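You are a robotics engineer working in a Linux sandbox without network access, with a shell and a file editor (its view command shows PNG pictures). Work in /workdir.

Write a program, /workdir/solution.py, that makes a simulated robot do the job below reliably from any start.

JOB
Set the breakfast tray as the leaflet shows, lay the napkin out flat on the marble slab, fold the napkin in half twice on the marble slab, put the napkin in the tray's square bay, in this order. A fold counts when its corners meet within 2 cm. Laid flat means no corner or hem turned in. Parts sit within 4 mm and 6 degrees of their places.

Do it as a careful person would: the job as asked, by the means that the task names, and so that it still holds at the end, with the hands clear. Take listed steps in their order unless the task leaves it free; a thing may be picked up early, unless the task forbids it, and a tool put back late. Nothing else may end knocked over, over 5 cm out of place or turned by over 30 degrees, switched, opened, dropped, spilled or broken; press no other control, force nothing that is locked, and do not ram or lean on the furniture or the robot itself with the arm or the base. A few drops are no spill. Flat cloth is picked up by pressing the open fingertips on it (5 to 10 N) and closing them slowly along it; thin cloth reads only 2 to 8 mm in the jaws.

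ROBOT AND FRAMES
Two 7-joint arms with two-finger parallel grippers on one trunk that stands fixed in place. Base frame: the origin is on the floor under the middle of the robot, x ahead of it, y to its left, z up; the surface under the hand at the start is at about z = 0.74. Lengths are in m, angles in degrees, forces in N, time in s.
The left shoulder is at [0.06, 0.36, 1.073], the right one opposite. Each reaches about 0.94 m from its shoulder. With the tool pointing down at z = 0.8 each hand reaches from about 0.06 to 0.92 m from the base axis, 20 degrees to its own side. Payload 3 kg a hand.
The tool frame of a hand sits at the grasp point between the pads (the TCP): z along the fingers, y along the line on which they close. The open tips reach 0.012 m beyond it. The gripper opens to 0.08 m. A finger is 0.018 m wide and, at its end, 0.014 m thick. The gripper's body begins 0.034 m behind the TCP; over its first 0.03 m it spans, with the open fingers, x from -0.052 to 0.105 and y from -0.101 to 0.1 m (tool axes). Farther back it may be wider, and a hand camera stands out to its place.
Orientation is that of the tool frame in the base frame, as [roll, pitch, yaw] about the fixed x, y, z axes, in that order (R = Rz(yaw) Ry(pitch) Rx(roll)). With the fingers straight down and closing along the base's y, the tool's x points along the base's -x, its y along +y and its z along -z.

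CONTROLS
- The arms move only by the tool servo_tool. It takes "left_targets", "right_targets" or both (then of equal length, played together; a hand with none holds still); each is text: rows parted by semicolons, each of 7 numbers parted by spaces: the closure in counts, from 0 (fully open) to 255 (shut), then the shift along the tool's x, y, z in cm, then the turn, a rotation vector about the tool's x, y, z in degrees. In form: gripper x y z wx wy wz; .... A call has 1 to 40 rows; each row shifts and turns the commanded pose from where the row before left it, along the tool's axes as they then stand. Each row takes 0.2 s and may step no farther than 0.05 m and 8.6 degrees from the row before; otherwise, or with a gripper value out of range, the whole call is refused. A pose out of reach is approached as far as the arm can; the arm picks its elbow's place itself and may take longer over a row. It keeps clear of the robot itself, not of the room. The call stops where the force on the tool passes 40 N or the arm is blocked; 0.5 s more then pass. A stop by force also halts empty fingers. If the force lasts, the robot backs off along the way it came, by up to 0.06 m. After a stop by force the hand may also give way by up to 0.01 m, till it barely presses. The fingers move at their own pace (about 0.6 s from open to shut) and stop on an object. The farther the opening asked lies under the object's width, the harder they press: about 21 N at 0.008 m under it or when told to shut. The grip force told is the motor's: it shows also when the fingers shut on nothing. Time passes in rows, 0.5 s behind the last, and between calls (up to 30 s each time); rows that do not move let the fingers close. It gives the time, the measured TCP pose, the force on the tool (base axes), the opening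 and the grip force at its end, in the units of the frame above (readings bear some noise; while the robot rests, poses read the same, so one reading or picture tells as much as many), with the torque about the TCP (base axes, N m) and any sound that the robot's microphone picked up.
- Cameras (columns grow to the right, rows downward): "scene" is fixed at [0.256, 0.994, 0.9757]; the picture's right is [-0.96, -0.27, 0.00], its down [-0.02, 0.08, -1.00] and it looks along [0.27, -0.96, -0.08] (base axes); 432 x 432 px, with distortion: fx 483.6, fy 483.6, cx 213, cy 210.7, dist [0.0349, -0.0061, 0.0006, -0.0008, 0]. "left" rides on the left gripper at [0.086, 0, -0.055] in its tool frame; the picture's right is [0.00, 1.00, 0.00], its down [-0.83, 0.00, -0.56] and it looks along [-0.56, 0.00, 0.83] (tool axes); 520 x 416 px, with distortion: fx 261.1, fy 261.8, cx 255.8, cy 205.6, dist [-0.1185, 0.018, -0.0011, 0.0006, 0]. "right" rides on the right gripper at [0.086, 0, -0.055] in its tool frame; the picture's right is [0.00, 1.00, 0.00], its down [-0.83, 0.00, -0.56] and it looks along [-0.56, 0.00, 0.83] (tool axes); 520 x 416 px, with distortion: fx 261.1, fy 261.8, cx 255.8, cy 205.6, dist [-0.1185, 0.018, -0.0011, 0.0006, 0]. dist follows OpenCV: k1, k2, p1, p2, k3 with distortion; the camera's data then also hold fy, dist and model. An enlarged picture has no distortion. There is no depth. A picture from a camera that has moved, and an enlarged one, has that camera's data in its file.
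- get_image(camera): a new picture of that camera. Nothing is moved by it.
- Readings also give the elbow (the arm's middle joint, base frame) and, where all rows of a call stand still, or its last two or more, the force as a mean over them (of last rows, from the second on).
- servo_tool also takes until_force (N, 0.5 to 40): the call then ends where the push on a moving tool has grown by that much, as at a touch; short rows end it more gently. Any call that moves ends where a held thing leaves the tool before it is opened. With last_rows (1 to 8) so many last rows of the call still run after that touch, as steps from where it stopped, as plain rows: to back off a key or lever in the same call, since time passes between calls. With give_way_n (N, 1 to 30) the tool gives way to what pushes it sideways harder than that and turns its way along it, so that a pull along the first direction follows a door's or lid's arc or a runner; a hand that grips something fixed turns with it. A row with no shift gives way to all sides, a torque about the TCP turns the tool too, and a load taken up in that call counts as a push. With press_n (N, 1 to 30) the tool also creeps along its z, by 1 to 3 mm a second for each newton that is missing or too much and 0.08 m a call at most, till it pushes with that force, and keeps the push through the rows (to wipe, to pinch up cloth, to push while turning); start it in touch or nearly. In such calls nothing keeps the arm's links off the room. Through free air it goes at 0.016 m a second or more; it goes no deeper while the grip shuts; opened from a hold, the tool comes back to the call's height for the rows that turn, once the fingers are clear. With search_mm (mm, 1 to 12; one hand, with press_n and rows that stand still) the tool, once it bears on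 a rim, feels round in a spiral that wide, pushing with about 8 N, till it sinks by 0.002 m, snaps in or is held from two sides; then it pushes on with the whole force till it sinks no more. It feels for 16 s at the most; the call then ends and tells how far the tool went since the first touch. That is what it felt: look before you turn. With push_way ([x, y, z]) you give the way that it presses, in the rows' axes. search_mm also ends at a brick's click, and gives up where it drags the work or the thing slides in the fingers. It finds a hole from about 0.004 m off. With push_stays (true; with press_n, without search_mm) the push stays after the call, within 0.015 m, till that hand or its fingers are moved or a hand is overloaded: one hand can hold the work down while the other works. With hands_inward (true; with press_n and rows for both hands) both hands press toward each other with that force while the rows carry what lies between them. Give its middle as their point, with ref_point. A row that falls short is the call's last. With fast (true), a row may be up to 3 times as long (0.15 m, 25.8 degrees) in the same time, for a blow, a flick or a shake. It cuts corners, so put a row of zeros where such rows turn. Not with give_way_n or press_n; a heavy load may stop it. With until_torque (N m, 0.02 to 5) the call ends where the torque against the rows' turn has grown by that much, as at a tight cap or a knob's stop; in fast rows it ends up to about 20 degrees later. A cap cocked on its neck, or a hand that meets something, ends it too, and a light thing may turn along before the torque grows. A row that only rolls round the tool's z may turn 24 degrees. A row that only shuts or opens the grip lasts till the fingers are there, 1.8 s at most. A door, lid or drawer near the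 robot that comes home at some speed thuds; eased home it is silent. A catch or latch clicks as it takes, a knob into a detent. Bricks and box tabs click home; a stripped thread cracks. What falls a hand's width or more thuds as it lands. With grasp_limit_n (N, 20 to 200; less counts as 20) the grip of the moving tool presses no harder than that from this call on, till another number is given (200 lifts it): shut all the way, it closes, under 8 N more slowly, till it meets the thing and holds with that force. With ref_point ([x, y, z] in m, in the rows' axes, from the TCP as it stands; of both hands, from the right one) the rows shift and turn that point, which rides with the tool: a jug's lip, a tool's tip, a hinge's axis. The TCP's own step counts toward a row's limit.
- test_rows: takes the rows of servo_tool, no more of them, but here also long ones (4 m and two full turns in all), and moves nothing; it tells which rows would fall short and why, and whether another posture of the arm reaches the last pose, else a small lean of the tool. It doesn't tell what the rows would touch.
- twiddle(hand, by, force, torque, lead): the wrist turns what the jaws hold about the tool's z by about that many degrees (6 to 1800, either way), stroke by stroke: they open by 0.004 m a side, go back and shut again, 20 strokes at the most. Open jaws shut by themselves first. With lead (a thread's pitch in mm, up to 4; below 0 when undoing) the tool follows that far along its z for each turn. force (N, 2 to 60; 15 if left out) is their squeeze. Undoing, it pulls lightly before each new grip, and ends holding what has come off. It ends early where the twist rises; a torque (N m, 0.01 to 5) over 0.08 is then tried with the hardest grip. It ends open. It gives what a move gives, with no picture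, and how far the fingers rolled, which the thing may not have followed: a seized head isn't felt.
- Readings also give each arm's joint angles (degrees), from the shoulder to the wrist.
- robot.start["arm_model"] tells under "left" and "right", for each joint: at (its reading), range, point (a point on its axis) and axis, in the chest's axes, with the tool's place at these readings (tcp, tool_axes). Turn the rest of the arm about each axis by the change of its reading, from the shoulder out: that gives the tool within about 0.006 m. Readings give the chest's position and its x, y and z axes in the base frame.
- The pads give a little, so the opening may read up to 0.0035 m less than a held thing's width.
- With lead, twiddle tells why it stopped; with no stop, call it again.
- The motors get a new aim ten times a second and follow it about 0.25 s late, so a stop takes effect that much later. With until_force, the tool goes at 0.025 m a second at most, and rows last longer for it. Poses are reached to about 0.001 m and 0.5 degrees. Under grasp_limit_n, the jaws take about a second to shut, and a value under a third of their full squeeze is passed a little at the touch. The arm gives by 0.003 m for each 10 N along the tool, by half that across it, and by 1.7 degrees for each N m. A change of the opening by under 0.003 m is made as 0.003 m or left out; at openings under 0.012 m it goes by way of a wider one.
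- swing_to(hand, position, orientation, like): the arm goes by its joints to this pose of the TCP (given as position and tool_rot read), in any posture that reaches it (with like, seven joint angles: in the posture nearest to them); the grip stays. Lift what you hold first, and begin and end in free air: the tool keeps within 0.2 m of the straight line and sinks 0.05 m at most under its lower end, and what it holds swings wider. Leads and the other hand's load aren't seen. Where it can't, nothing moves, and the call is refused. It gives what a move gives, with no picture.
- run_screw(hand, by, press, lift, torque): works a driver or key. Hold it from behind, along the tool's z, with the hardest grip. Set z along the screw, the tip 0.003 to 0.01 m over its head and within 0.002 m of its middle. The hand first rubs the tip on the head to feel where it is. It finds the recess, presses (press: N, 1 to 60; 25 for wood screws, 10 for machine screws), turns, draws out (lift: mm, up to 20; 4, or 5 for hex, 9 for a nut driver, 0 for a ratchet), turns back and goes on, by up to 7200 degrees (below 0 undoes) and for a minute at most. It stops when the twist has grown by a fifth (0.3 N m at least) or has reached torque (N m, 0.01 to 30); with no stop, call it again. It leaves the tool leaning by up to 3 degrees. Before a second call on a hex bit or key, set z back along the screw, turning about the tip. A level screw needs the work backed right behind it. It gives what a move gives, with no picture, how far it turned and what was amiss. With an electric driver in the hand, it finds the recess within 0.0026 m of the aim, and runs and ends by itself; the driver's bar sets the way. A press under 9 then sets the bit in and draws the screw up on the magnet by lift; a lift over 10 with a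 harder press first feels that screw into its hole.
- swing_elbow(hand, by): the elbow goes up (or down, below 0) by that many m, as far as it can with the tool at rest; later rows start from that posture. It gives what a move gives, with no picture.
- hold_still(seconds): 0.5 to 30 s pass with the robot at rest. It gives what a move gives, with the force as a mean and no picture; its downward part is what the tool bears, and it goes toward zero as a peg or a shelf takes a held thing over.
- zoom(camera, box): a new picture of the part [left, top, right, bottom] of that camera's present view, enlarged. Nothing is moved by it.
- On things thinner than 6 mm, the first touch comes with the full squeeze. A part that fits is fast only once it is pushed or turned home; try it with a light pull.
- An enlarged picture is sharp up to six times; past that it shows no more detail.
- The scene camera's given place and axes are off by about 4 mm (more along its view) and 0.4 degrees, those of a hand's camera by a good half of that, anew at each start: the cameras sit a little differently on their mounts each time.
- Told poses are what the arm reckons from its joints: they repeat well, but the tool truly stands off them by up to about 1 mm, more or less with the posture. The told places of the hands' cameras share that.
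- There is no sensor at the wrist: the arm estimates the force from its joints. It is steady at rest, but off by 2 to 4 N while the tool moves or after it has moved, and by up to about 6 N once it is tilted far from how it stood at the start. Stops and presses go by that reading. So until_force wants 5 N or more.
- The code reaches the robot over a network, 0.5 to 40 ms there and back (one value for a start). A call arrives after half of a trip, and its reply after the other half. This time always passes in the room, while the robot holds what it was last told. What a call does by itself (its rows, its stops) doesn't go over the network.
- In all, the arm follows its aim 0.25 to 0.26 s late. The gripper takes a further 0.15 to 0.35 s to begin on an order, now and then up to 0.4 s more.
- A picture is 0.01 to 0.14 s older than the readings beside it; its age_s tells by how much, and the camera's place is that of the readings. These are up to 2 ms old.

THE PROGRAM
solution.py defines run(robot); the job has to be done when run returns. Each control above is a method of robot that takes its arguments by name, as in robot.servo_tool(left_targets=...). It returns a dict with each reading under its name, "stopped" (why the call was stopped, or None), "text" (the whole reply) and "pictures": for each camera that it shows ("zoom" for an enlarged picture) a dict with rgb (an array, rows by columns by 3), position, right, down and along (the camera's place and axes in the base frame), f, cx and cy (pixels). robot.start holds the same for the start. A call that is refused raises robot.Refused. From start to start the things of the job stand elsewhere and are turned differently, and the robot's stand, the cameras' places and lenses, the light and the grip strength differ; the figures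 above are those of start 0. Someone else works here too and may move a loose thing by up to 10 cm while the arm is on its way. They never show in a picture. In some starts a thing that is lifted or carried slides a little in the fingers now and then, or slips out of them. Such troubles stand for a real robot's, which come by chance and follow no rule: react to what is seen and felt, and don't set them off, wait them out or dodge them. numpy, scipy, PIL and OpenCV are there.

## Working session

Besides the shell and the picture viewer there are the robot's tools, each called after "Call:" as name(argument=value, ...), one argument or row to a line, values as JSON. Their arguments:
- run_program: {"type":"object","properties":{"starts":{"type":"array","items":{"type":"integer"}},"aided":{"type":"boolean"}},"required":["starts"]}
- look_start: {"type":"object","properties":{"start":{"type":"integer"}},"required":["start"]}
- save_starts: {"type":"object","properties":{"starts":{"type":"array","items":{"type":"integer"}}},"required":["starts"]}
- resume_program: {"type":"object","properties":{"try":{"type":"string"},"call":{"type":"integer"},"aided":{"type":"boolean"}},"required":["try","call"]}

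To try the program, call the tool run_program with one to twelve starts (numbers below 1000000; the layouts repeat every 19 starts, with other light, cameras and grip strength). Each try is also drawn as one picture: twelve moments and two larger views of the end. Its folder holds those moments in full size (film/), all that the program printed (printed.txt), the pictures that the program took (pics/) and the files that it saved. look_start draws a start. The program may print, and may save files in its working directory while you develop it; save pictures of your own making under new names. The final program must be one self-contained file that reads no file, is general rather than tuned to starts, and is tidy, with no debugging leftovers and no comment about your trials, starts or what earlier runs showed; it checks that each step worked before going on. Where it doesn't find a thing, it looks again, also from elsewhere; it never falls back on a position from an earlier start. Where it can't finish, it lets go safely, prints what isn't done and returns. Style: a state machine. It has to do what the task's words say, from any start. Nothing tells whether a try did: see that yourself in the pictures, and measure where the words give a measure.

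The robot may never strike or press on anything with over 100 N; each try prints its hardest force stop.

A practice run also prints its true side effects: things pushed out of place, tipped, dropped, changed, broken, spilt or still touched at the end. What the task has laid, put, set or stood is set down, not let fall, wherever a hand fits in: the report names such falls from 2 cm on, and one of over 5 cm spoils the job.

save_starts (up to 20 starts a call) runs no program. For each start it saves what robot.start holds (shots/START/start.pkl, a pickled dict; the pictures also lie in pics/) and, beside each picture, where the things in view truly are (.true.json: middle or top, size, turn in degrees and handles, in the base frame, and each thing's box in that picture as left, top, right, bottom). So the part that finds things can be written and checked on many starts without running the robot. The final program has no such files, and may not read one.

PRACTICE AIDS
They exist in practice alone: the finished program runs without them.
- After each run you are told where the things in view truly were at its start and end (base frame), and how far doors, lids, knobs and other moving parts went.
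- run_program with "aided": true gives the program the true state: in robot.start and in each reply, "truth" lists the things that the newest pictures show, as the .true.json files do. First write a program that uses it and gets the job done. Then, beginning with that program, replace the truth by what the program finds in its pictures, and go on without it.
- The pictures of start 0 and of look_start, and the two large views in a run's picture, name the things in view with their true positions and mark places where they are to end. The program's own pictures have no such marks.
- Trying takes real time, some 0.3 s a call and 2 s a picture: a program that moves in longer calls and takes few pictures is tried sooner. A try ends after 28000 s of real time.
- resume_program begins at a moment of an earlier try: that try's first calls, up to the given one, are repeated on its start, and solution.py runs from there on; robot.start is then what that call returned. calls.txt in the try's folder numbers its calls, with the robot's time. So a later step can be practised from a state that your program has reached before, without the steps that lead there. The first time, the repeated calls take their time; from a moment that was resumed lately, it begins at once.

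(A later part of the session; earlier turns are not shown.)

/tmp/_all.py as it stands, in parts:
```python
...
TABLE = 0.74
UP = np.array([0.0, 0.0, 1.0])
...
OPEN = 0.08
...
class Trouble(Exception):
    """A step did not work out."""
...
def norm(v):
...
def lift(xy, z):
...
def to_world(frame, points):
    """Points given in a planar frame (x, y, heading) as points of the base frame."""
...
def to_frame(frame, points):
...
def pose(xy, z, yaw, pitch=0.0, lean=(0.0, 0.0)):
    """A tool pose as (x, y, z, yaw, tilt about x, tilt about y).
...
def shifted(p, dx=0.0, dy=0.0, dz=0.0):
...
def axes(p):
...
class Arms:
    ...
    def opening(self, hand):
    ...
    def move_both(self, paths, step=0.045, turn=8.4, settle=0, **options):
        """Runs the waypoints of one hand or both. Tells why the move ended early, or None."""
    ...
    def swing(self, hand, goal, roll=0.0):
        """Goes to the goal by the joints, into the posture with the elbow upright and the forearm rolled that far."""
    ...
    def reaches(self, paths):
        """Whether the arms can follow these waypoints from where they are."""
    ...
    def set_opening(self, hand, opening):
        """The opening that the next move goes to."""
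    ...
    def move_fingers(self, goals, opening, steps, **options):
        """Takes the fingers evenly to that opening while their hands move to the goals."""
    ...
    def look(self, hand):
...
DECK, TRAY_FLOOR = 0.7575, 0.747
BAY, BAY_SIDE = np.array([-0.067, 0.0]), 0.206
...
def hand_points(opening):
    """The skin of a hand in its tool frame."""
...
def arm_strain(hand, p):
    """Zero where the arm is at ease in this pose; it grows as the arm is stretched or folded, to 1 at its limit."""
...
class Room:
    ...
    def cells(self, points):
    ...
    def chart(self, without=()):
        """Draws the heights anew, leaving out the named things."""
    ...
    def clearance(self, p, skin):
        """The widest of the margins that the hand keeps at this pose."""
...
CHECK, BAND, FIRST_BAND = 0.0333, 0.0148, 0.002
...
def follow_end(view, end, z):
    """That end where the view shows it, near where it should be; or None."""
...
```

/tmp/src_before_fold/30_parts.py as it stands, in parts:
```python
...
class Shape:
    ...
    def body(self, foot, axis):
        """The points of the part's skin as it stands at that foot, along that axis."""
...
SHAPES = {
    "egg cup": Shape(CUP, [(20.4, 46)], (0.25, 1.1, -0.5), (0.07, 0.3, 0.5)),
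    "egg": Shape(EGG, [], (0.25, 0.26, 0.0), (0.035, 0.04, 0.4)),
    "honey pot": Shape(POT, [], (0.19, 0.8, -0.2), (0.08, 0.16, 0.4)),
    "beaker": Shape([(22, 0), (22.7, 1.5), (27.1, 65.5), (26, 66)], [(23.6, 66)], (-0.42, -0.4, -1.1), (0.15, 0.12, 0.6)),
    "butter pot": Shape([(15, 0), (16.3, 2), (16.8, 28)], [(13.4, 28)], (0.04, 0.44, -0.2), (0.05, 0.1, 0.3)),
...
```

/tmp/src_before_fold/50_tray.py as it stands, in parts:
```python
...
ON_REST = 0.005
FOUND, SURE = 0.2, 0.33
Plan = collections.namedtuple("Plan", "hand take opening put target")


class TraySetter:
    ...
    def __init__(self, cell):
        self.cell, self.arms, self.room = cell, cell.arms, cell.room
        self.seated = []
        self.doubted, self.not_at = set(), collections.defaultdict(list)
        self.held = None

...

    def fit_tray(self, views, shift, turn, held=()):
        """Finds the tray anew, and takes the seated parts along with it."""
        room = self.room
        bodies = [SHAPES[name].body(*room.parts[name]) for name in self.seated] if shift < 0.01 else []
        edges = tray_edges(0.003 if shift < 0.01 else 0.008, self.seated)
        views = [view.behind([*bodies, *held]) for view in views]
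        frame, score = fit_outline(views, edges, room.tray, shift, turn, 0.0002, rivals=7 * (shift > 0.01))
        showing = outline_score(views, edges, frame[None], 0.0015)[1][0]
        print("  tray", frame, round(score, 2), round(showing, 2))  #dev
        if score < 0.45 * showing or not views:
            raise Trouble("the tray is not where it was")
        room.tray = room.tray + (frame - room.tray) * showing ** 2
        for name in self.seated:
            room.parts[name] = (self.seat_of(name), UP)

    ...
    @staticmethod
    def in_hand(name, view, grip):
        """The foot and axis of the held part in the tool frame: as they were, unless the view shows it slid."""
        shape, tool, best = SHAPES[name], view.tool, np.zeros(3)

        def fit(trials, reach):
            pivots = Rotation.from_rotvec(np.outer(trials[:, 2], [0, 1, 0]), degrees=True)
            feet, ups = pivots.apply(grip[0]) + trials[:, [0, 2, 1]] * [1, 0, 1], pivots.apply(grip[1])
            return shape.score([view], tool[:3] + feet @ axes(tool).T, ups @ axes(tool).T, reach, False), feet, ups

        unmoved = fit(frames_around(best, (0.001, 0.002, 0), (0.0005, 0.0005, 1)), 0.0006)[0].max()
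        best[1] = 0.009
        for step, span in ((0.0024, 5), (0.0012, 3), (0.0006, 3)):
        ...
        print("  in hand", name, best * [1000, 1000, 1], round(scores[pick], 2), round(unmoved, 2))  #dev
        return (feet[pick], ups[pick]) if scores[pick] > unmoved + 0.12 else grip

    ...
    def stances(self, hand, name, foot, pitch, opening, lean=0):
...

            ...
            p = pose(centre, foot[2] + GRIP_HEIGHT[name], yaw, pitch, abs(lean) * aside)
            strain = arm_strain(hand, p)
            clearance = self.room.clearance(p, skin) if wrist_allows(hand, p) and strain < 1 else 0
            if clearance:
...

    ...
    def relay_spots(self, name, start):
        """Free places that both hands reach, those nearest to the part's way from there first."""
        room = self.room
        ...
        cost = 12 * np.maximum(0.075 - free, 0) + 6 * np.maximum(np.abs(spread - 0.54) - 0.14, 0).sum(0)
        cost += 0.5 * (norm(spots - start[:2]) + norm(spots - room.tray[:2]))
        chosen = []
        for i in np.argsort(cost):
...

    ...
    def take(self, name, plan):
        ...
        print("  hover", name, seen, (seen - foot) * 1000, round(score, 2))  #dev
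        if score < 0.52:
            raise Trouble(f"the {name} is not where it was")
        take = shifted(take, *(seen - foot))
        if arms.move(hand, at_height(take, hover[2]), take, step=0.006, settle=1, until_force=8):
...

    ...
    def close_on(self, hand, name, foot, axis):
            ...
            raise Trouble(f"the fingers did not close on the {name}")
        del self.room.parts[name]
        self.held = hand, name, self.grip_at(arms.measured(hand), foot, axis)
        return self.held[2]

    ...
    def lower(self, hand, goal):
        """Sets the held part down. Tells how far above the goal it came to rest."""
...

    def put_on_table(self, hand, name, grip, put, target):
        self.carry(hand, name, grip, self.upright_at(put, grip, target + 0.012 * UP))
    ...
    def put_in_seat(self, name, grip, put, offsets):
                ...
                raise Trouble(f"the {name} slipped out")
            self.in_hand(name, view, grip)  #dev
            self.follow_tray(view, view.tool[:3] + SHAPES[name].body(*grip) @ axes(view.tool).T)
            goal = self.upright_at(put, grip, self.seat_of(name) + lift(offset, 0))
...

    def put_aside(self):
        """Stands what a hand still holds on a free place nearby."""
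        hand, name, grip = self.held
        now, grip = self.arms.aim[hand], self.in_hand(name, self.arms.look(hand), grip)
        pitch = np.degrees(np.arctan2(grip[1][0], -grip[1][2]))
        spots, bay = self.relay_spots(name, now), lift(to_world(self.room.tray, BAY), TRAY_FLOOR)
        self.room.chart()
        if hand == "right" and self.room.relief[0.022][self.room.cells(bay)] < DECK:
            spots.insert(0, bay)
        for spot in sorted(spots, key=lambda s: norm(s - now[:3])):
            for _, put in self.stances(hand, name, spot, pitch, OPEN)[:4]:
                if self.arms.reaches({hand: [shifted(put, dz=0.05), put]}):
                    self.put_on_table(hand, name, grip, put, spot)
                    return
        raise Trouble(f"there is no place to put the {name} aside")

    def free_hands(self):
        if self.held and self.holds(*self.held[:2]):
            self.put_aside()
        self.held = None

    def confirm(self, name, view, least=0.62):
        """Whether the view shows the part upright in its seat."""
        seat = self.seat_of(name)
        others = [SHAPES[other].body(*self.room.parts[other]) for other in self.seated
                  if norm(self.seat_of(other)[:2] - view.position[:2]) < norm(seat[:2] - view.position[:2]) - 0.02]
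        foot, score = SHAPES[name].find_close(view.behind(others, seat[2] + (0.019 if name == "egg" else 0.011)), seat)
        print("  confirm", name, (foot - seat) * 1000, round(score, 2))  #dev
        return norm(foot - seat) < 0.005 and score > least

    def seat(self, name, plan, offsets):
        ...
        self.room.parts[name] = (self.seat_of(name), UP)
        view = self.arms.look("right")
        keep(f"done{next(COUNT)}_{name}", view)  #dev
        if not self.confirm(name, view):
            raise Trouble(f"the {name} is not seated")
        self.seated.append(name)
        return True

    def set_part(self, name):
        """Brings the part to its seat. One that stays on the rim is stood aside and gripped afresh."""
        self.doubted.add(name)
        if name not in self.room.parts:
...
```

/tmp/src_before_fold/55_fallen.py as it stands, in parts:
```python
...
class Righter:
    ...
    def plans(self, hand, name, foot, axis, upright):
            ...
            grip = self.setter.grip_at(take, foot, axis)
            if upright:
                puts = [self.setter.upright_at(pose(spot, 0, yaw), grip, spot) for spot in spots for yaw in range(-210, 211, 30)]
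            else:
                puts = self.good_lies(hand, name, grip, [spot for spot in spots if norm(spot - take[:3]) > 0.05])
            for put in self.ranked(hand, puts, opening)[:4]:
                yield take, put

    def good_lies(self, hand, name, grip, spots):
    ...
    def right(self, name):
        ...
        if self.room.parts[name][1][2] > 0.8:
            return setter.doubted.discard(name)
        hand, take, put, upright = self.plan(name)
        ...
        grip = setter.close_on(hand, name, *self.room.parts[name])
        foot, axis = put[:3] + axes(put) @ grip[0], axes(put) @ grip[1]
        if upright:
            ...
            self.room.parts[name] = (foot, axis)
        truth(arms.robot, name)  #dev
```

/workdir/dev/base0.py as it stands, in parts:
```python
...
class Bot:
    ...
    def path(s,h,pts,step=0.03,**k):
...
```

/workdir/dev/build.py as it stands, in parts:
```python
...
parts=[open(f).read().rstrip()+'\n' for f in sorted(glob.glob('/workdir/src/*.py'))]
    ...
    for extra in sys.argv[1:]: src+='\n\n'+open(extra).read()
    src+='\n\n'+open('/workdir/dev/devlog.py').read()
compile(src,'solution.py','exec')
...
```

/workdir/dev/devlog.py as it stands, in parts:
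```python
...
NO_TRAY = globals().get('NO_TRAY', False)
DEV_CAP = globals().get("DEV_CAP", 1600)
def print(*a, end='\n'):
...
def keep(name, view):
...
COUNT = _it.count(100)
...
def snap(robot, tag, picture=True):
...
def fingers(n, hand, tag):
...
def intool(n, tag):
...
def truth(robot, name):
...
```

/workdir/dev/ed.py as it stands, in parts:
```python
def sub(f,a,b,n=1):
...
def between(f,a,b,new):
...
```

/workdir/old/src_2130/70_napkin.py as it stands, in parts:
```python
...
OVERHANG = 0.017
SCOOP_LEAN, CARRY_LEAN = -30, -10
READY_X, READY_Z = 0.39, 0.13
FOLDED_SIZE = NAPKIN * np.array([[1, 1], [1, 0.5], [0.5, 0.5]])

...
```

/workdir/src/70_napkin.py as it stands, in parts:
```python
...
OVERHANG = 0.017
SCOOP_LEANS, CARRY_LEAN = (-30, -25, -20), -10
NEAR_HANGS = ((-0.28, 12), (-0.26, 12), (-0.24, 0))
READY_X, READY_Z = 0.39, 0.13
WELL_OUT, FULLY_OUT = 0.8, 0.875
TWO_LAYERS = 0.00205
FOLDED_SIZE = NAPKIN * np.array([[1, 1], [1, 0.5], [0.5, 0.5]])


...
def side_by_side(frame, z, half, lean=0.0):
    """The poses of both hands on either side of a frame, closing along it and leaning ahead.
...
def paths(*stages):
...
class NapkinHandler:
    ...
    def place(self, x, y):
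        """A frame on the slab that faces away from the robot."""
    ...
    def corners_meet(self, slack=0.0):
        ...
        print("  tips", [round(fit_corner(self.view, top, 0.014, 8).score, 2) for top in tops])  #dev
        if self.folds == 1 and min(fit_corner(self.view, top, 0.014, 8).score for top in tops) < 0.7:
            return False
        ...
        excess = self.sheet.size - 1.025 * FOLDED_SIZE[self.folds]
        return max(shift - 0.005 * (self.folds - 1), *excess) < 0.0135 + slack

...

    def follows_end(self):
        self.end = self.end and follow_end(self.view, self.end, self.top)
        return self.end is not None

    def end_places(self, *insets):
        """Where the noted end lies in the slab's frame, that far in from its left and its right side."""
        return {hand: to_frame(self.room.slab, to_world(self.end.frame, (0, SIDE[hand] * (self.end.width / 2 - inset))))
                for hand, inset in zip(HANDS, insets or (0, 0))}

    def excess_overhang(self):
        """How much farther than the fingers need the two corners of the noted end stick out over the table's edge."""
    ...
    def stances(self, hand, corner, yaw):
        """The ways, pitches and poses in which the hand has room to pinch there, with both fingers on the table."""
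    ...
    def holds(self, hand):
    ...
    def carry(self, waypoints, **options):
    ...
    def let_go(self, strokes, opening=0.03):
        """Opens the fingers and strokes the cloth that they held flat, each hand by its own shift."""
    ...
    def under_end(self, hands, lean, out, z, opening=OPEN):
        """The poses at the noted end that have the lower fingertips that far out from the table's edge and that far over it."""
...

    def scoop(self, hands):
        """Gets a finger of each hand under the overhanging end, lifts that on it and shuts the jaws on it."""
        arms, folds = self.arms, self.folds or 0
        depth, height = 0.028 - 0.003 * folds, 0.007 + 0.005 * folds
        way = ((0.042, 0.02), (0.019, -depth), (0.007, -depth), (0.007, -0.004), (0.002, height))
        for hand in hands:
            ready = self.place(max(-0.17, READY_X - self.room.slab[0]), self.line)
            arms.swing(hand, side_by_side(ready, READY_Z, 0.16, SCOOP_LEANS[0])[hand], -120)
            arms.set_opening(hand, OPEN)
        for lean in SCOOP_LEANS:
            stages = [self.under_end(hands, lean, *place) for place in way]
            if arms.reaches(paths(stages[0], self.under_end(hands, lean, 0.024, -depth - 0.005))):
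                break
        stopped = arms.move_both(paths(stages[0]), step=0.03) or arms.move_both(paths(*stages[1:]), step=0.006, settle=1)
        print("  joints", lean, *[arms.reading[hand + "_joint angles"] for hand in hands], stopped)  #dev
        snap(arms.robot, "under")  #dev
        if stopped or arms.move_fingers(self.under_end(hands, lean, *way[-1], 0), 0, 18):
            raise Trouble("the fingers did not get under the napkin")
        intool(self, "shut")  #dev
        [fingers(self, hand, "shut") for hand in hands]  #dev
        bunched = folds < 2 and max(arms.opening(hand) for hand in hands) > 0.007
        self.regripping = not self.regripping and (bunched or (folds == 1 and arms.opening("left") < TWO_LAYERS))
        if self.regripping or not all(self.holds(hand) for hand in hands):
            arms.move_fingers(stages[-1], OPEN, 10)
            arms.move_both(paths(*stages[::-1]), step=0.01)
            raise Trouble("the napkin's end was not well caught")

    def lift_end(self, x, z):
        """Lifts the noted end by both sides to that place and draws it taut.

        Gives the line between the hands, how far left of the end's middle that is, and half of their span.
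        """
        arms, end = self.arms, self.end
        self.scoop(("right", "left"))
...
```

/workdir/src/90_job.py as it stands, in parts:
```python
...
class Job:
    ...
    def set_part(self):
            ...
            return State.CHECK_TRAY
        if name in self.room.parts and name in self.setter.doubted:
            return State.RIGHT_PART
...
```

```bash
cd /workdir; cat > dev/g9.py <<'E'
import glob,re,sys,numpy as np
R=[]
for d in sorted(glob.glob('/workdir/runs/05[89]*')+glob.glob('/workdir/runs/06[0-2]*')):
    try: L=open(d+'/log.txt').read().split('\n')
    except OSError: continue
    dr=[];sc=[]
    for i,l in enumerate(L):
        if l.startswith('== FOLD'): dr=[]
        if l.startswith('  drawn'): dr.append(l[8:]+' '+' '.join(x.split()[2] for x in L[i-2:i] if x.startswith('  v')))
        if l.startswith('NAP FOLD'): T=np.array(eval(l[l.index('[['):l.index(']]')+2]))
        m=re.match(r'PAIRS FOLD([12]) (.*) z',l)
        if m:
            P=m.group(2).split()
            if m.group(1)=='1':
                pr=sorted((np.linalg.norm(T[i]-T[j]),i,j) for i in range(4) for j in range(i))[:2]
                pr.sort(key=lambda p:-T[p[1],1])
                txt=' '.join(str(np.round((T[i]-T[j])*np.sign(T[i,2]-T[j,2]+1e-9)*1000).astype(int)) for _,i,j in pr)
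                R.append((1,int(P[1].split('/')[0]),d[-12:],dr,txt))
            else: R.append((2,int(P[5].split('/')[0]),d[-12:],dr,''))
for r in sorted(R): print(*r)
E
python3 dev/g9.py
```

```text
1 2 058_start191 ['[7, 2] 0.87 0.87'] [-1  2  1] [ 0 -1  1]
1 3 059_start306 ['[5, -6] 0.87 0.89'] [ 2 -2  0] [-1  0  2]
1 3 060_start329 ['[0, -3] 0.86 0.86'] [0 2 2] [3 1 1]
1 4 060_start331 ['[-6, -3] 0.85 0.85'] [2 2 3] [ 0 -3  1]
1 5 060_start325 ['[0, -9] 0.85 0.88'] [-4  3  1] [ 3 -3  3]
1 5 062_start318 ['[1, -1] 0.86 0.84'] [-2  3  1] [-2 -4  1]
1 6 058_start196 ['[3, 1] 0.88 0.87'] [1 5 3] [0 1 1]
1 6 059_start310 ['[9, 2] 0.88 0.87'] [ 3 -5  0] [5 4 1]
1 7 058_start200 ['[-3, -1] 0.85 0.87'] [4 5 3] [5 1 2]
1 7 058_start207 ['[4, 8] 0.87 0.85'] [3 0 6] [2 5 0]
1 7 060_start320 ['[-5, 5] 0.86 0.86'] [ 4 -2  6] [1 2 0]
1 7 062_start317 ['[-4, 3] 0.87 0.92'] [-2  7  1] [0 5 0]
1 8 058_start208 ['[1, 1] 0.90 0.91'] [2 3 0] [-1  8  1]
1 8 060_start328 ['[0, -3] 0.86 0.86'] [5 0 2] [6 4 3]
1 8 062_start314 ['[-4, -6] 0.87 0.86'] [4 4 6] [6 4 0]
1 8 062_start316 ['[-1, 3] 0.92 0.88'] [-6 -2  5] [-6  0  4]
1 9 059_start301 ['[-3, -3] 0.86 0.86'] [1 5 7] [1 0 1]
1 10 058_start203 ['[1, -3] 0.89 0.91'] [-5  6  7] [-8 -5  1]
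1 10 059_start302 ['[-1, 12] 0.87 0.87'] [ 2 -5  9] [-6 -4  4]
1 10 062_start346 ['[-1, -1] 0.84 0.84'] [ 4 -9  0] [-1  1  1]
1 11 059_start300 ['[13, 3] 0.86 0.85'] [-3  7  8] [3 0 2]
1 11 060_start324 ['[-2, 1] 0.86 0.86'] [6 2 9] [ 0 -4  3]
1 11 060_start326 ['[2, 2] 0.85 0.87'] [5 7 7] [8 3 1]
1 12 059_start305 ['[0, 0] 0.88 0.85'] [ 6 -3  8] [ -3 -11   2]
1 12 060_start321 ['[3, -5] 0.88 0.88'] [-1 12  2] [11 -2  0]
1 13 059_start308 ['[0, 0] 0.86 0.85'] [ 3  3 12] [7 8 4]
1 13 060_start330 ['[-3, -6] 0.86 0.87'] [ 9 -3  9] [-1 -8  1]
1 14 058_start195 ['[-4, 1] 0.87 0.86'] [ 3 -5  0] [ 0  1 14]
1 14 058_start201 ['[6, 0] 0.86 0.86'] [-7 -4  2] [ 5  7 11]
1 14 062_start315 ['[-3, 13] 0.87 0.87'] [0 0 4] [-13  -5   1]
1 14 062_start316 ['[2, -2] 0.90 0.83'] [1 6 7] [12 -6  2]
1 14 062_start342 ['[-1, -1] 0.90 0.87'] [-7 -3  5] [  2 -10   9]
1 15 058_start194 ['[1, 1] 0.85 0.86'] [ 5  1 14] [ 5 13  2]
1 16 058_start205 ['[-4, 5] 0.86 0.87'] [ 6 10 11] [-1 -2  1]
1 16 059_start311 ['[4, -3] 0.91 0.88'] [ 1  5 11] [-14  -7   4]
1 16 062_start344 ['[-3, 9] 0.87 0.86'] [2 2 2] [-5  6 14]
1 18 059_start304 ['[5, 0] 0.87 0.91'] [ 3  9 15] [5 3 2]
1 19 058_start190 ['[-1, 0] 0.86 0.90'] [12  8 13] [11  0  3]
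1 19 059_start303 ['[-5, 22] 0.90 0.85'] [12 -9 11] [  7 -12   2]
1 20 059_start309 ['[-1, 3] 0.91 0.91'] [-13 -11  10] [ 1 -3  3]
1 21 060_start323 ['[9, 3] 0.84 0.86'] [-12 -14  10] [ 7 -3  7]
1 23 060_start327 ['[-3, -3] 0.87 0.86'] [ 2  0 11] [13 16 10]
1 25 062_start315 ['[-1, 8] 0.88 0.91'] [-1 -2  4] [-16  19   0]
1 31 062_start344 ['[14, 0] 0.89 0.87'] [-22  -6  21] [-12  -4  13]
1 34 060_start322 ['[2, -2] 0.85 0.90'] [15 30  7] [ 1  7 13]
2 8 058_start191 ['[5, 4] 0.86 0.88'] 
2 8 058_start196 ['[6, 7] 0.88 0.88'] 
2 8 062_start318 ['[9, -4] 0.86 0.89'] 
2 9 059_start306 ['[8, 5] 0.86 0.87'] 
2 9 062_start314 ['[3, 2] 0.86 0.89'] 
2 10 059_start301 ['[4, 9] 0.87 0.88'] 
2 10 060_start324 ['[-1, -3] 0.90 0.89'] 
2 10 060_start331 ['[1, -1] 0.87 0.85'] 
2 10 062_start344 ['[3, -2] 0.82 0.88'] 
2 11 059_start310 ['[6, 10] 0.87 0.88'] 
2 11 060_start320 ['[-3, 2] 0.87 0.86'] 
2 12 060_start328 ['[7, -3] 0.86 0.87'] 
2 12 062_start346 ['[12, -6] 0.84 0.90'] 
2 13 058_start200 ['[0, 15] 0.88 0.87'] 
2 13 058_start205 ['[4, 12] 0.89 0.88'] 
2 13 058_start207 ['[2, 2] 0.87 0.88'] 
2 13 059_start300 ['[1, 10] 0.87 0.86'] 
2 13 060_start325 ['[7, -3] 0.86 0.87'] 
2 14 060_start329 ['[-3, -3] 0.87 0.89'] 
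2 14 060_start330 ['[-2, -2] 0.89 0.87'] 
2 15 060_start326 ['[1, -2] 0.86 0.91'] 
2 17 058_start190 ['[-2, 2] 0.85 0.90'] 
2 17 059_start305 ['[4, 3] 0.84 0.87'] 
2 18 058_start195 ['[-1, 7] 0.87 0.86'] 
2 18 059_start309 ['[9, 13] 0.88 0.89'] 
2 19 059_start308 ['[4, 6] 0.88 0.85'] 
2 21 058_start194 ['[2, 4] 0.89 0.86'] 
2 22 059_start311 ['[-3, 11] 0.85 0.85'] 
2 23 059_start302 ['[8, -1] 0.83 0.91'] 
2 24 059_start304 ['[1, 10] 0.87 0.90'] 
2 25 058_start203 ['[0, 5] 0.85 0.90'] 
2 26 060_start327 ['[-6, -3] 0.86 0.90'] 
2 31 062_start316 ['[3, 1] 0.87 0.89'] 
2 32 059_start303 ['[2, 21] 0.88 0.85'] 
2 38 060_start322 ['[-1, 9] 0.88 0.87'] 
2 214 062_start317 ['[3, -2] 0.85 0.88'] 
```

```bash
cd /workdir; cat > /tmp/e.py <<'E'
import sys; sys.path.insert(0,'/workdir/dev')
from ed import *
T='50_tray.py'
sub(T,'FOUND, SURE = 0.2, 0.33\n','FOUND, SURE = 0.2, 0.33\nPLAINLY_UPRIGHT = {"egg cup": 0.72, "pepper shaker": 0.54}\n')
sub(T,'''        self.doubted, self.not_at = set(), collections.defaultdict(list)
''','''        self.doubted, self.inspected = set(), set()
        self.mishaps, self.not_at = collections.Counter(), collections.defaultdict(list)
''')
sub(T,'''    def fit_tray(self, views''','''    def may_have_fallen(self, name):
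        return name in self.room.parts and (name in self.doubted or self.mishaps[name] > 1)

    def trust(self, name):
        """Notes that the part is known to stand upright."""
        self.doubted.discard(name)
        self.inspected.add(name)
        self.mishaps[name] = 0

    def fit_tray(self, views''')
sub(T,'def in_hand(name, view, grip):','def in_hand(name, view, grip, margin=0.12):')
sub(T,'scores[pick] > unmoved + 0.12 else grip','scores[pick] > unmoved + margin else grip')
sub(T,'''        """Free places that both hands reach, those nearest to the part's way from there first."""''','''        """Free places that both hands reach, the first of them near the part's way from there and off the table's edge."""''')
sub(T,'''        cost += 0.5 * (norm(spots - start[:2]) + norm(spots - room.tray[:2]))
''','''        cost += 0.5 * (norm(spots - start[:2]) + norm(spots - room.tray[:2])) + 2 * np.maximum(room.slab[0] - 0.09 - spots[:, 0], 0)
''')
sub(T,'''        if score < 0.52:
            raise Trouble(f"the {name} is not where it was")
''','''        if score < (0.5 if name in self.inspected else PLAINLY_UPRIGHT.get(name, 0.6)):
            self.mishaps[name] += 1
            raise Trouble(f"the {name} is not where it was")
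''')
sub(T,'''        del self.room.parts[name]
        self.held''','''        del self.room.parts[name]
        self.inspected.discard(name)
        self.held''')
sub(T,'''    def put_on_table(self, hand''','''    def put_down(self, hand, name, grip, put):
        """Sets the part down just as it is held at that pose."""
        self.carry(hand, name, grip, shifted(put, dz=0.012))
        self.lower(hand, put)
        self.let_go(hand, name)
        self.room.parts[name] = (put[:3] + axes(put) @ grip[0], axes(put) @ grip[1])

    def put_on_table(self, hand''')
sub(T,'''            self.in_hand(name, view, grip)  #dev
''','''            grip = self.in_hand(name, view, grip, 0.2)
''')
between(T,'    def put_aside(self):','    def confirm(','''    def put_aside(self):
        """Stands what a hand still holds on a free place nearby, or else lays it there as it is held."""
        hand, name, grip = self.held
        now, grip = self.arms.aim[hand], self.in_hand(name, self.arms.look(hand), grip)
        pitch = np.degrees(np.arctan2(grip[1][0], -grip[1][2]))
        spots, bay = self.relay_spots(name, now), lift(to_world(self.room.tray, BAY), TRAY_FLOOR)
        self.room.chart()
        if hand == "right" and self.room.relief[0.022][self.room.cells(bay)] < DECK:
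            spots.insert(0, bay)
        spots.sort(key=lambda spot: norm(spot - now[:3]))
        for spot in spots:
            for _, put in self.stances(hand, name, spot, pitch, OPEN)[:4]:
                if self.arms.reaches({hand: [shifted(put, dz=0.05), put]}):
                    return self.put_on_table(hand, name, grip, put, spot)
        underside = UP * (SHAPES[name].body(*grip) @ axes(now)[2]).min()
        for spot in spots:
            put = np.append(spot - underside, now[3:])
            if self.room.clearance(put, hand_points(OPEN)) and self.arms.reaches({hand: [shifted(put, dz=0.05), put]}):
                self.mishaps[name] += 2
                return self.put_down(hand, name, grip, put)
        raise Trouble(f"there is no place to put the {name} aside")

    def free_hands(self):
        if self.held and self.holds(*self.held[:2]):
            self.put_aside()
        elif self.held:
            self.mishaps[self.held[1]] += 2
        self.held = None

''')
sub(T,'''        view = self.arms.look("right")
        keep(f"done{next(COUNT)}_{name}", view)  #dev
        if not self.confirm(name, view):
            raise Trouble(f"the {name} is not seated")
        self.seated.append(name)
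        return True''','''        self.seated.append(name)
        view = self.arms.look("right")
        keep(f"done{next(COUNT)}_{name}", view)  #dev
        if not self.confirm(name, view):
            raise Trouble(f"the {name} may not be seated")
        return True''')
F='55_fallen.py'
sub(F,'''        strain = arm_strain(hand, p)
        clearance''','''        off_trunk = norm(p[:2] - 0.3 * axes(p)[:2, 2])
        strain = max(arm_strain(hand, p), (0.36 - off_trunk) / 0.14)
        clearance''')
sub(F,'return setter.doubted.discard(name)','return setter.trust(name)')
between(F,'        foot, axis = put[:3] + axes(put) @ grip[0], axes(put) @ grip[1]','        truth(arms.robot, name)  #dev\n','''        if upright:
            setter.put_on_table(hand, name, grip, put, lift(put[:3] + axes(put) @ grip[0], TABLE))
            setter.doubted.discard(name)
            setter.mishaps[name] = 1
        else:
            setter.put_down(hand, name, grip, put)
''')
J='90_job.py'
sub(J,'if name in self.room.parts and name in self.setter.doubted:','if self.setter.may_have_fallen(name):')
N='70_napkin.py'
sub(N,'SCOOP_LEANS, CARRY_LEAN = (-30, -25, -20), -10\n','SCOOP_LEAN, CARRY_LEAN = -30, -10\nSCOOPS = ((SCOOP_LEAN, 0.028), (-25, 0.027), (-25, 0.022), (-20, 0.021))\n')
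sub(N,'SCOOP_LEANS[0]','SCOOP_LEAN',5)
between(N,'    def scoop(self, hands):','    def lift_end(','''    def scoop(self, hands):
        """Gets a finger of each hand under the overhanging end, lifts that on it and shuts the jaws on it.

        Near the trunk the hands cannot lean as far, and so dip less, for the upper fingers to stay off the table.
        """
        arms, folds = self.arms, self.folds or 0
        for hand in hands:
            ready = self.place(max(-0.17, READY_X - self.room.slab[0]), self.line)
            arms.swing(hand, side_by_side(ready, READY_Z, 0.16, SCOOP_LEAN)[hand], -120)
            arms.set_opening(hand, OPEN)
        for lean, dip in SCOOPS:
            low, high = 0.003 * folds - dip, 0.007 + 0.005 * folds
            way = ((0.042, 0.02), (0.019, low), (0.007, low), (0.007, -0.004), (0.002, high))
            stages = [self.under_end(hands, lean, *place) for place in way]
            if arms.reaches(paths(stages[0], self.under_end(hands, lean, 0.023, low - 0.004))):
                break
        stopped = arms.move_both(paths(stages[0]), step=0.03) or arms.move_both(paths(*stages[1:]), step=0.006, settle=1)
        print("  joints", lean, dip, *[arms.reading[hand + "_joint angles"] for hand in hands], stopped)  #dev
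        snap(arms.robot, "under")  #dev
        if stopped:
            arms.move_both(paths(stages[0]), step=0.01)
            raise Trouble("the fingers did not get under the napkin")
        stopped = arms.move_fingers(self.under_end(hands, lean, *way[-1], 0), 0, 18)
        intool(self, "shut")  #dev
        [fingers(self, hand, "shut") for hand in hands]  #dev
        bunched = folds < 2 and max(arms.opening(hand) for hand in hands) > 0.007
        self.regripping = not self.regripping and (bunched or (folds == 1 and arms.opening("left") < TWO_LAYERS))
        if stopped or self.regripping or not all(self.holds(hand) for hand in hands):
            arms.move_fingers(stages[-1], OPEN, 10)
            arms.move_both(paths(*stages[::-1]), step=0.01)
            raise Trouble("the napkin's end was not well caught")

''')
between(N,'    def follows_end(self):','    def end_places(','''    def follows_end(self):
        """Finds the noted end again. The length of cloth behind it tells that no check was taken for the next one."""
        self.end = self.end and follow_end(self.view, self.end, self.top)
        if self.end and self.folds is not None:
            length = to_frame(self.end.frame, self.sheet.points)[:, 0].max()
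            if abs(length - 1.01 * FOLDED_SIZE[self.folds][0]) > CHECK / 2:
                self.end = None
        return self.end is not None

''')
sub(N,'.score for top in tops) < 0.7:','.score for top in tops) < 0.55:')
sub(N,'return max(shift - 0.005 * (self.folds - 1), *excess) < 0.0135 + slack','return shift < LAYER_SHIFT[self.folds] + slack and excess.max() < 0.0135 + slack')
sub(N,'TWO_LAYERS = 0.00205\n','TWO_LAYERS = 0.00205\nLAYER_SHIFT = {1: 0.0125, 2: 0.0185}\n')
E
python3 /tmp/e.py; sed -i 's/"DEV_CAP", 1600/"DEV_CAP", 1900/' dev/devlog.py; python3 dev/build.py; python3 dev/lint.py; sed -n 1,214p src/30_parts.py
```

```text
2823 lines
undefined {'VARIANTS', 'sweep'}
unused {'_N', '__init__', 'turned'}
attrs set()
# ---------------------------------------------------------------- finding the round parts

Find = collections.namedtuple("Find", "foot axis score")


class Shape:
    """A round part: its profile (radius, height), rims and ring of holes in mm, and its colour against the marble."""

    CORE = 0.85

    def __init__(self, profile, rims, tint, tint_spread, holes=0.0):
        self.profile, self.rims = np.array(profile) / 1000, np.reshape(rims, (-1, 2)) / 1000
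        self.radius, self.height = self.profile.max(0)
        self.holes = holes / 1000
        self.tint, self.tint_spread = np.array(tint), np.array(tint_spread)
        self.skin = np.concatenate([lift(r * unit(np.arange(0, 360, 5)), z) for r, z in self.profile])
        self.outlines = np.array([self._outline(slant) for slant in range(0, 181, 2)])

    def radius_at(self, height):
        return np.interp(height, self.profile[:, 1], self.profile[:, 0])

    def body(self, foot, axis):
        """The points of the part's skin as it stands at that foot, along that axis."""
        across = np.cross(axis, [0.6, 0.8, 0.3])
        across /= norm(across)
        return foot + self.skin[::3] @ np.array([across, np.cross(axis, across), axis])

    def _outline(self, slant):
        """Points and outward normals of the edges that show from this far off the part's axis."""
        s, c = np.sin(np.radians(slant)), np.cos(np.radians(slant))
        plane = np.array([[0, 1, 0], [-c, 0, s]])
        offsets = self.skin - [0, 0, self.height / 2]
        flat = offsets @ plane.T / (0.13 - offsets @ [s, 0, c])[:, None]
        first = cv2.convexHull(flat.astype(np.float32), returnPoints=False)[:, 0]
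        second = np.roll(first, -1)
        middle = (self.skin[first] + self.skin[second]) / 2
        on_skin = norm(middle[:, :2]) < self.radius_at(middle[:, 2]) + 0.001
        run = np.append(0, np.cumsum(norm(flat[second] - flat[first]) * on_skin + 1e-12))
        at = np.interp(np.linspace(0, run[-1], 48, endpoint=False) + run[-1] / 96, run, np.arange(len(run)))
        a, b, share = first[at.astype(int)], second[at.astype(int)], (at % 1)[:, None]
        points = [self.skin[a] + share * (self.skin[b] - self.skin[a])]
        normals = [unit(bearing(flat[b] - flat[a]) - 90) @ plane]
        for r, z in self.rims:
            outward = lift(unit(np.arange(0, 360, 20)), 0.0)
            points.append(r * outward + [0, 0, z])
            normals.append(outward)
        return np.concatenate(points), np.concatenate(normals)

    def edges(self, view, feet, axis):
        """The edge points and normals of the part at each of these places, as the view has them."""
        sight = view.position - feet - axis * self.height / 2
        rise = np.sum(sight * axis, -1, keepdims=True)
        toward = sight - rise * axis + 1e-9
        slant = np.degrees(np.arctan2(norm(toward), rise[:, 0]))
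        toward /= norm(toward)[:, None]
        frames = np.stack([toward, np.cross(axis, toward), np.broadcast_to(axis, toward.shape)], 1)
        table = self.outlines[np.round(slant / 2).astype(int)] @ frames[:, None]
        return table[:, 0] + feet[:, None], table[:, 1]

    def colour_match(self, view, points, normals, feet, axis):
        """How well the colours within the outline suit the part, from 0 to 1."""
        core = (feet + axis * self.height * self.CORE)[:, None]
        inside, seen = view.tones_at(core + (points[:, :48:4] - core) * np.tile([0.3, 0.6, 0.85], 4)[:, None])
        around = view.tones_at(points[:, :48:4] + 0.006 * normals[:, :48:4])[0]
        tone = np.sum(inside * seen[..., None], 1) / np.maximum(seen.sum(1), 1)[:, None]
        tone[:, 2] -= np.median(around[..., 2], 1)
        return 1 / (1 + (norm((tone - self.tint) / self.tint_spread) / 2.2) ** 4)

    def score(self, views, feet, axis, reach, coloured=True, sharp=False):
        """How well the part at each of these places agrees with the views, from 0 to 1."""
        total, weight = np.zeros(len(feet)), np.zeros(len(feet))
        for view in views:
            points, normals = self.edges(view, feet, axis)
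            contrast, seen = view.contrast(points, normals, reach, sharp)
            if coloured:
                contrast, seen = contrast[:, :48], seen[:, :48]
            share = np.mean(contrast * seen, 1)
            total += share * self.colour_match(view, points, normals, feet, axis) if coloured else share
            weight += seen.mean(1)
        return total / np.maximum(weight, 0.7)

    def likely(self, views, places, rise, most):
        """The places over which some view shows about the part's colour, at that height."""
        misfit = np.full(len(places), np.inf)
        ring, core = lift(unit(np.arange(0, 360, 90)), 0.0), (places + UP * rise)[:, None]
        for view in views:
            inside, seen = view.tones_at(core + ring * self.radius * 0.6)
            around = view.tones_at(core + ring * (self.radius + 0.012))[0]
            tone = inside.mean(1) - np.median(around, 1) * [0, 0, 1]
            off = norm((tone - self.tint) / self.tint_spread)
            misfit = np.minimum(misfit, np.where(seen.all(1), off, np.inf))
        return places[np.argsort(misfit)[:most]]

    def refine(self, views, foot, axis=UP, steps=(0.001, 0.0004, 0.00015)):
        """The place near this one, on the same level, at which the edges fit best."""
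        for step in steps:
            feet = foot + lift(make_grid((-3, -3), (3, 3), 1).reshape(-1, 2) * step, 0.0)
            foot = feet[self.score(views, feet, axis, max(0.0007, 1.5 * step), coloured=False).argmax()]
        return foot

    def hole_match(self, view, feet):
        """How plainly the six dark holes show in the top of the upright part at each place, from 0 to 1."""
        rings = lift(self.holes * np.array([1, 0.4, 1.5])[:, None, None] * unit(np.arange(0, 360, 10)), self.height)
        shade = view.tones_at(feet[:, None, None] + rings)[0][..., 2].reshape(-1, 3, 6, 6)
        plain = np.concatenate([np.roll(shade[:, 0], 3, 2), shade[:, 1], shade[:, 2]], 1)
        depth = np.max(np.sort(plain, 1)[:, 1] - np.sort(shade[:, 0], 1)[:, -2], 1)
        return np.tanh(np.maximum(depth, 0) / 0.08)

    def find_close(self, view, foot):
        """Where a close view shows the upright part, within a centimetre of this place, and how well."""
        feet = foot + lift(make_grid((-0.01, -0.01), (0.01, 0.01), 0.0008).reshape(-1, 2), 0.0)
        if self.holes:
            scores = self.hole_match(view, feet)
            if scores.max() > 0.65:
                return feet[scores.argmax()], scores.max()
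        foot = self.refine([view], feet[self.score([view], feet, UP, 0.0015, coloured=False).argmax()])
        return foot, self.score([view], foot[None], UP, 0.0012, coloured=False)[0]

    def find(self, views, places):
        """The foot and axis of the upright part at the best of these places, and its score."""
        feet = self.likely(views, places, self.height * self.CORE, 1200)
        foot = self.refine(views, feet[self.score(views, feet, UP, 0.003, sharp=True).argmax()])
        return Find(foot, UP, self.score(views, foot[None], UP, 0.002, sharp=True)[0])

    def rated(self, views, foot, axis):
        """The part at this one place, with a score that does not mind a patterned ground but wants a closed outline."""
        total, weight = 0.0, 0.0
        for view in views:
            points, normals = self.edges(view, foot[None], axis)
            contrast, seen = (values[0, :48] for values in view.contrast(points, normals, 0.002))
            if seen.mean() > 0.6:
                weakest = ndimage.uniform_filter1d(np.where(seen, contrast, 0.6), 9, mode="wrap").min()
                total += (contrast[seen].mean() + weakest) / 2 * self.colour_match(view, points, normals, foot[None], axis)[0]
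                weight += 1
        return Find(foot, axis, total / max(weight, 2))


class Fallen(Shape):
    """The same part on its side, where its flank may show another colour.

    A lie is the place of its middle, the heading from its foot to its top, and the slope of that line.
    """

    CORE = 0.5

    def __init__(self, shape, *flank):
        vars(self).update(vars(shape))
        self.tint, self.tint_spread = np.array(flank or (shape.tint, 1.3 * shape.tint_spread))
        self.top_yellow = shape.tint[1] if flank else None

    def foot_and_axis(self, lies):
        level, rise = np.moveaxis(unit(lies[..., 4]), -1, 0)
        axis = lift(level[..., None] * unit(lies[..., 3]), rise)
        return lies[..., :3] - axis * self.height / 2, axis

    def settle(self, views, lie, spread):
        """The lie, about that far from the given one at the most, in which the edges fit best."""
        chance = np.random.default_rng(0)
        for step in np.geomspace(spread, 0.0004, 9):
            lies = lie + chance.normal(size=(300, 5)) * step * [1, 1, 1, 2500, 1500]
            lies[:, 2] = np.maximum(lies[:, 2], TABLE + self.radius_at(self.height / 2) - 0.002)
            scores = self.score(views, *self.foot_and_axis(lies), max(0.001, 0.8 * step), coloured=False)
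            lie = lies[np.argsort(0.001 * np.abs(lies[:, 4]) - scores)[:12]].mean(0)
        return lie

    def find(self, views, places):
        """The foot and axis of the lying part at the best of these places, or on the cloth over it, and its score."""
        places = np.concatenate([places[::3], places[::6] + 0.016 * UP])
        middles = self.likely(views, places, self.radius, 14000) + UP * self.radius
        lies = np.array([[*middle, heading, 0] for middle in middles for heading in range(0, 180, 30)])
        scores = np.concatenate([self.score(views, *self.foot_and_axis(some), 0.0035) for some in np.array_split(lies, 8)])
        finds = []
        while len(finds) < 6 and scores.max() > 0:
            lie = lies[scores.argmax()]
            scores[norm(lies[:, :2] - lie[:2]) < 0.04] = 0
            finds.append(self.rated(views, *self.foot_and_axis(self.settle(views, lie, 0.004))))
        return max(finds, key=lambda find: find.score, default=Find(places[0], UP, 0.0))

    def top_sign(self, views, foot, axis):
        """Above zero where the end face is as yellow as this part's top, below zero where it is as dull as its foot."""
        top = foot + axis * self.height
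        facing = max(views, key=lambda view: (view.position - top) @ axis)
        if self.top_yellow is None or (facing.position - top) @ axis < 0.04:
            return 0.0
        return facing.tones_at(top[None])[0][0, 1] - self.top_yellow + 0.13

    def right_way_round(self, views, foot, axis):
        """The foot and axis of the part that lies about so, or end for end, as close views show it."""
        finds = []
        for way in (axis, -axis):
            lie = np.array([*(foot + axis * self.height / 2), bearing(way), np.degrees(np.arcsin(way[2]))])
            place = self.foot_and_axis(self.settle(views, lie, 0.005))
            edges = self.score(views, place[0][None], place[1], 0.0012, coloured=False)[0]
            finds.append(Find(*place, edges + 0.3 * self.top_sign(views, *place)))
        print("  lying", *[(f.foot, f.axis, round(f.score, 3)) for f in finds])  #dev
        return max(finds, key=lambda find: find.score)[:2]


CUP = [(19.8, 0), (20.5, 3), (20.7, 8), (12, 20), (19, 27), (24.3, 45), (23.5, 46)]
EGG = [(6, 0), (12, 3), (17, 9), (20.2, 16), (21.2, 23), (20.5, 32), (17.5, 41), (12, 49), (7.5, 52.5), (2, 54)]
POT = [(20, 0), (22.1, 2.5), (21.9, 35), (20.5, 41), (20.5, 51), (19.8, 52)]
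SHAKER = [(13.7, 0), (15, 2), (14.8, 45), (13.9, 53.6), (9.9, 58)]
SHAPES = {
    "egg cup": Shape(CUP, [(20.4, 46)], (0.25, 1.1, -0.5), (0.07, 0.3, 0.5)),
    "egg": Shape(EGG, [], (0.25, 0.26, 0.0), (0.035, 0.04, 0.4)),
    "honey pot": Shape(POT, [], (0.19, 0.8, -0.2), (0.08, 0.16, 0.4)),
    "beaker": Shape([(22, 0), (22.7, 1.5), (27.1, 65.5), (26, 66)], [(23.6, 66)], (-0.42, -0.4, -1.1), (0.15, 0.12, 0.6)),
    "butter pot": Shape([(15, 0), (16.3, 2), (16.8, 28)], [(13.4, 28)], (0.04, 0.44, -0.2), (0.05, 0.1, 0.3)),
    "salt shaker": Shape(SHAKER, [], (0.02, 0.02, 0.3), (0.04, 0.05, 0.3), holes=5.0),
    "pepper shaker": Shape(SHAKER, [], (0.07, 0.04, -0.65), (0.06, 0.07, 0.3)),
    "egg rest": Shape([(27, 0), (27, 18)], [(20, 18)], (0.21, 0.34, -0.45), (0.06, 0.08, 0.35)),
}
FLANKS = {"honey pot": ((0.22, 0.5, -0.35), (0.07, 0.15, 0.4)), "butter pot": ((-0.2, 0.31, -0.3), (0.1, 0.12, 0.4))}
FALLEN = {name: Fallen(shape, *FLANKS.get(name, ())) for name, shape in SHAPES.items() if name != "egg rest"}
```

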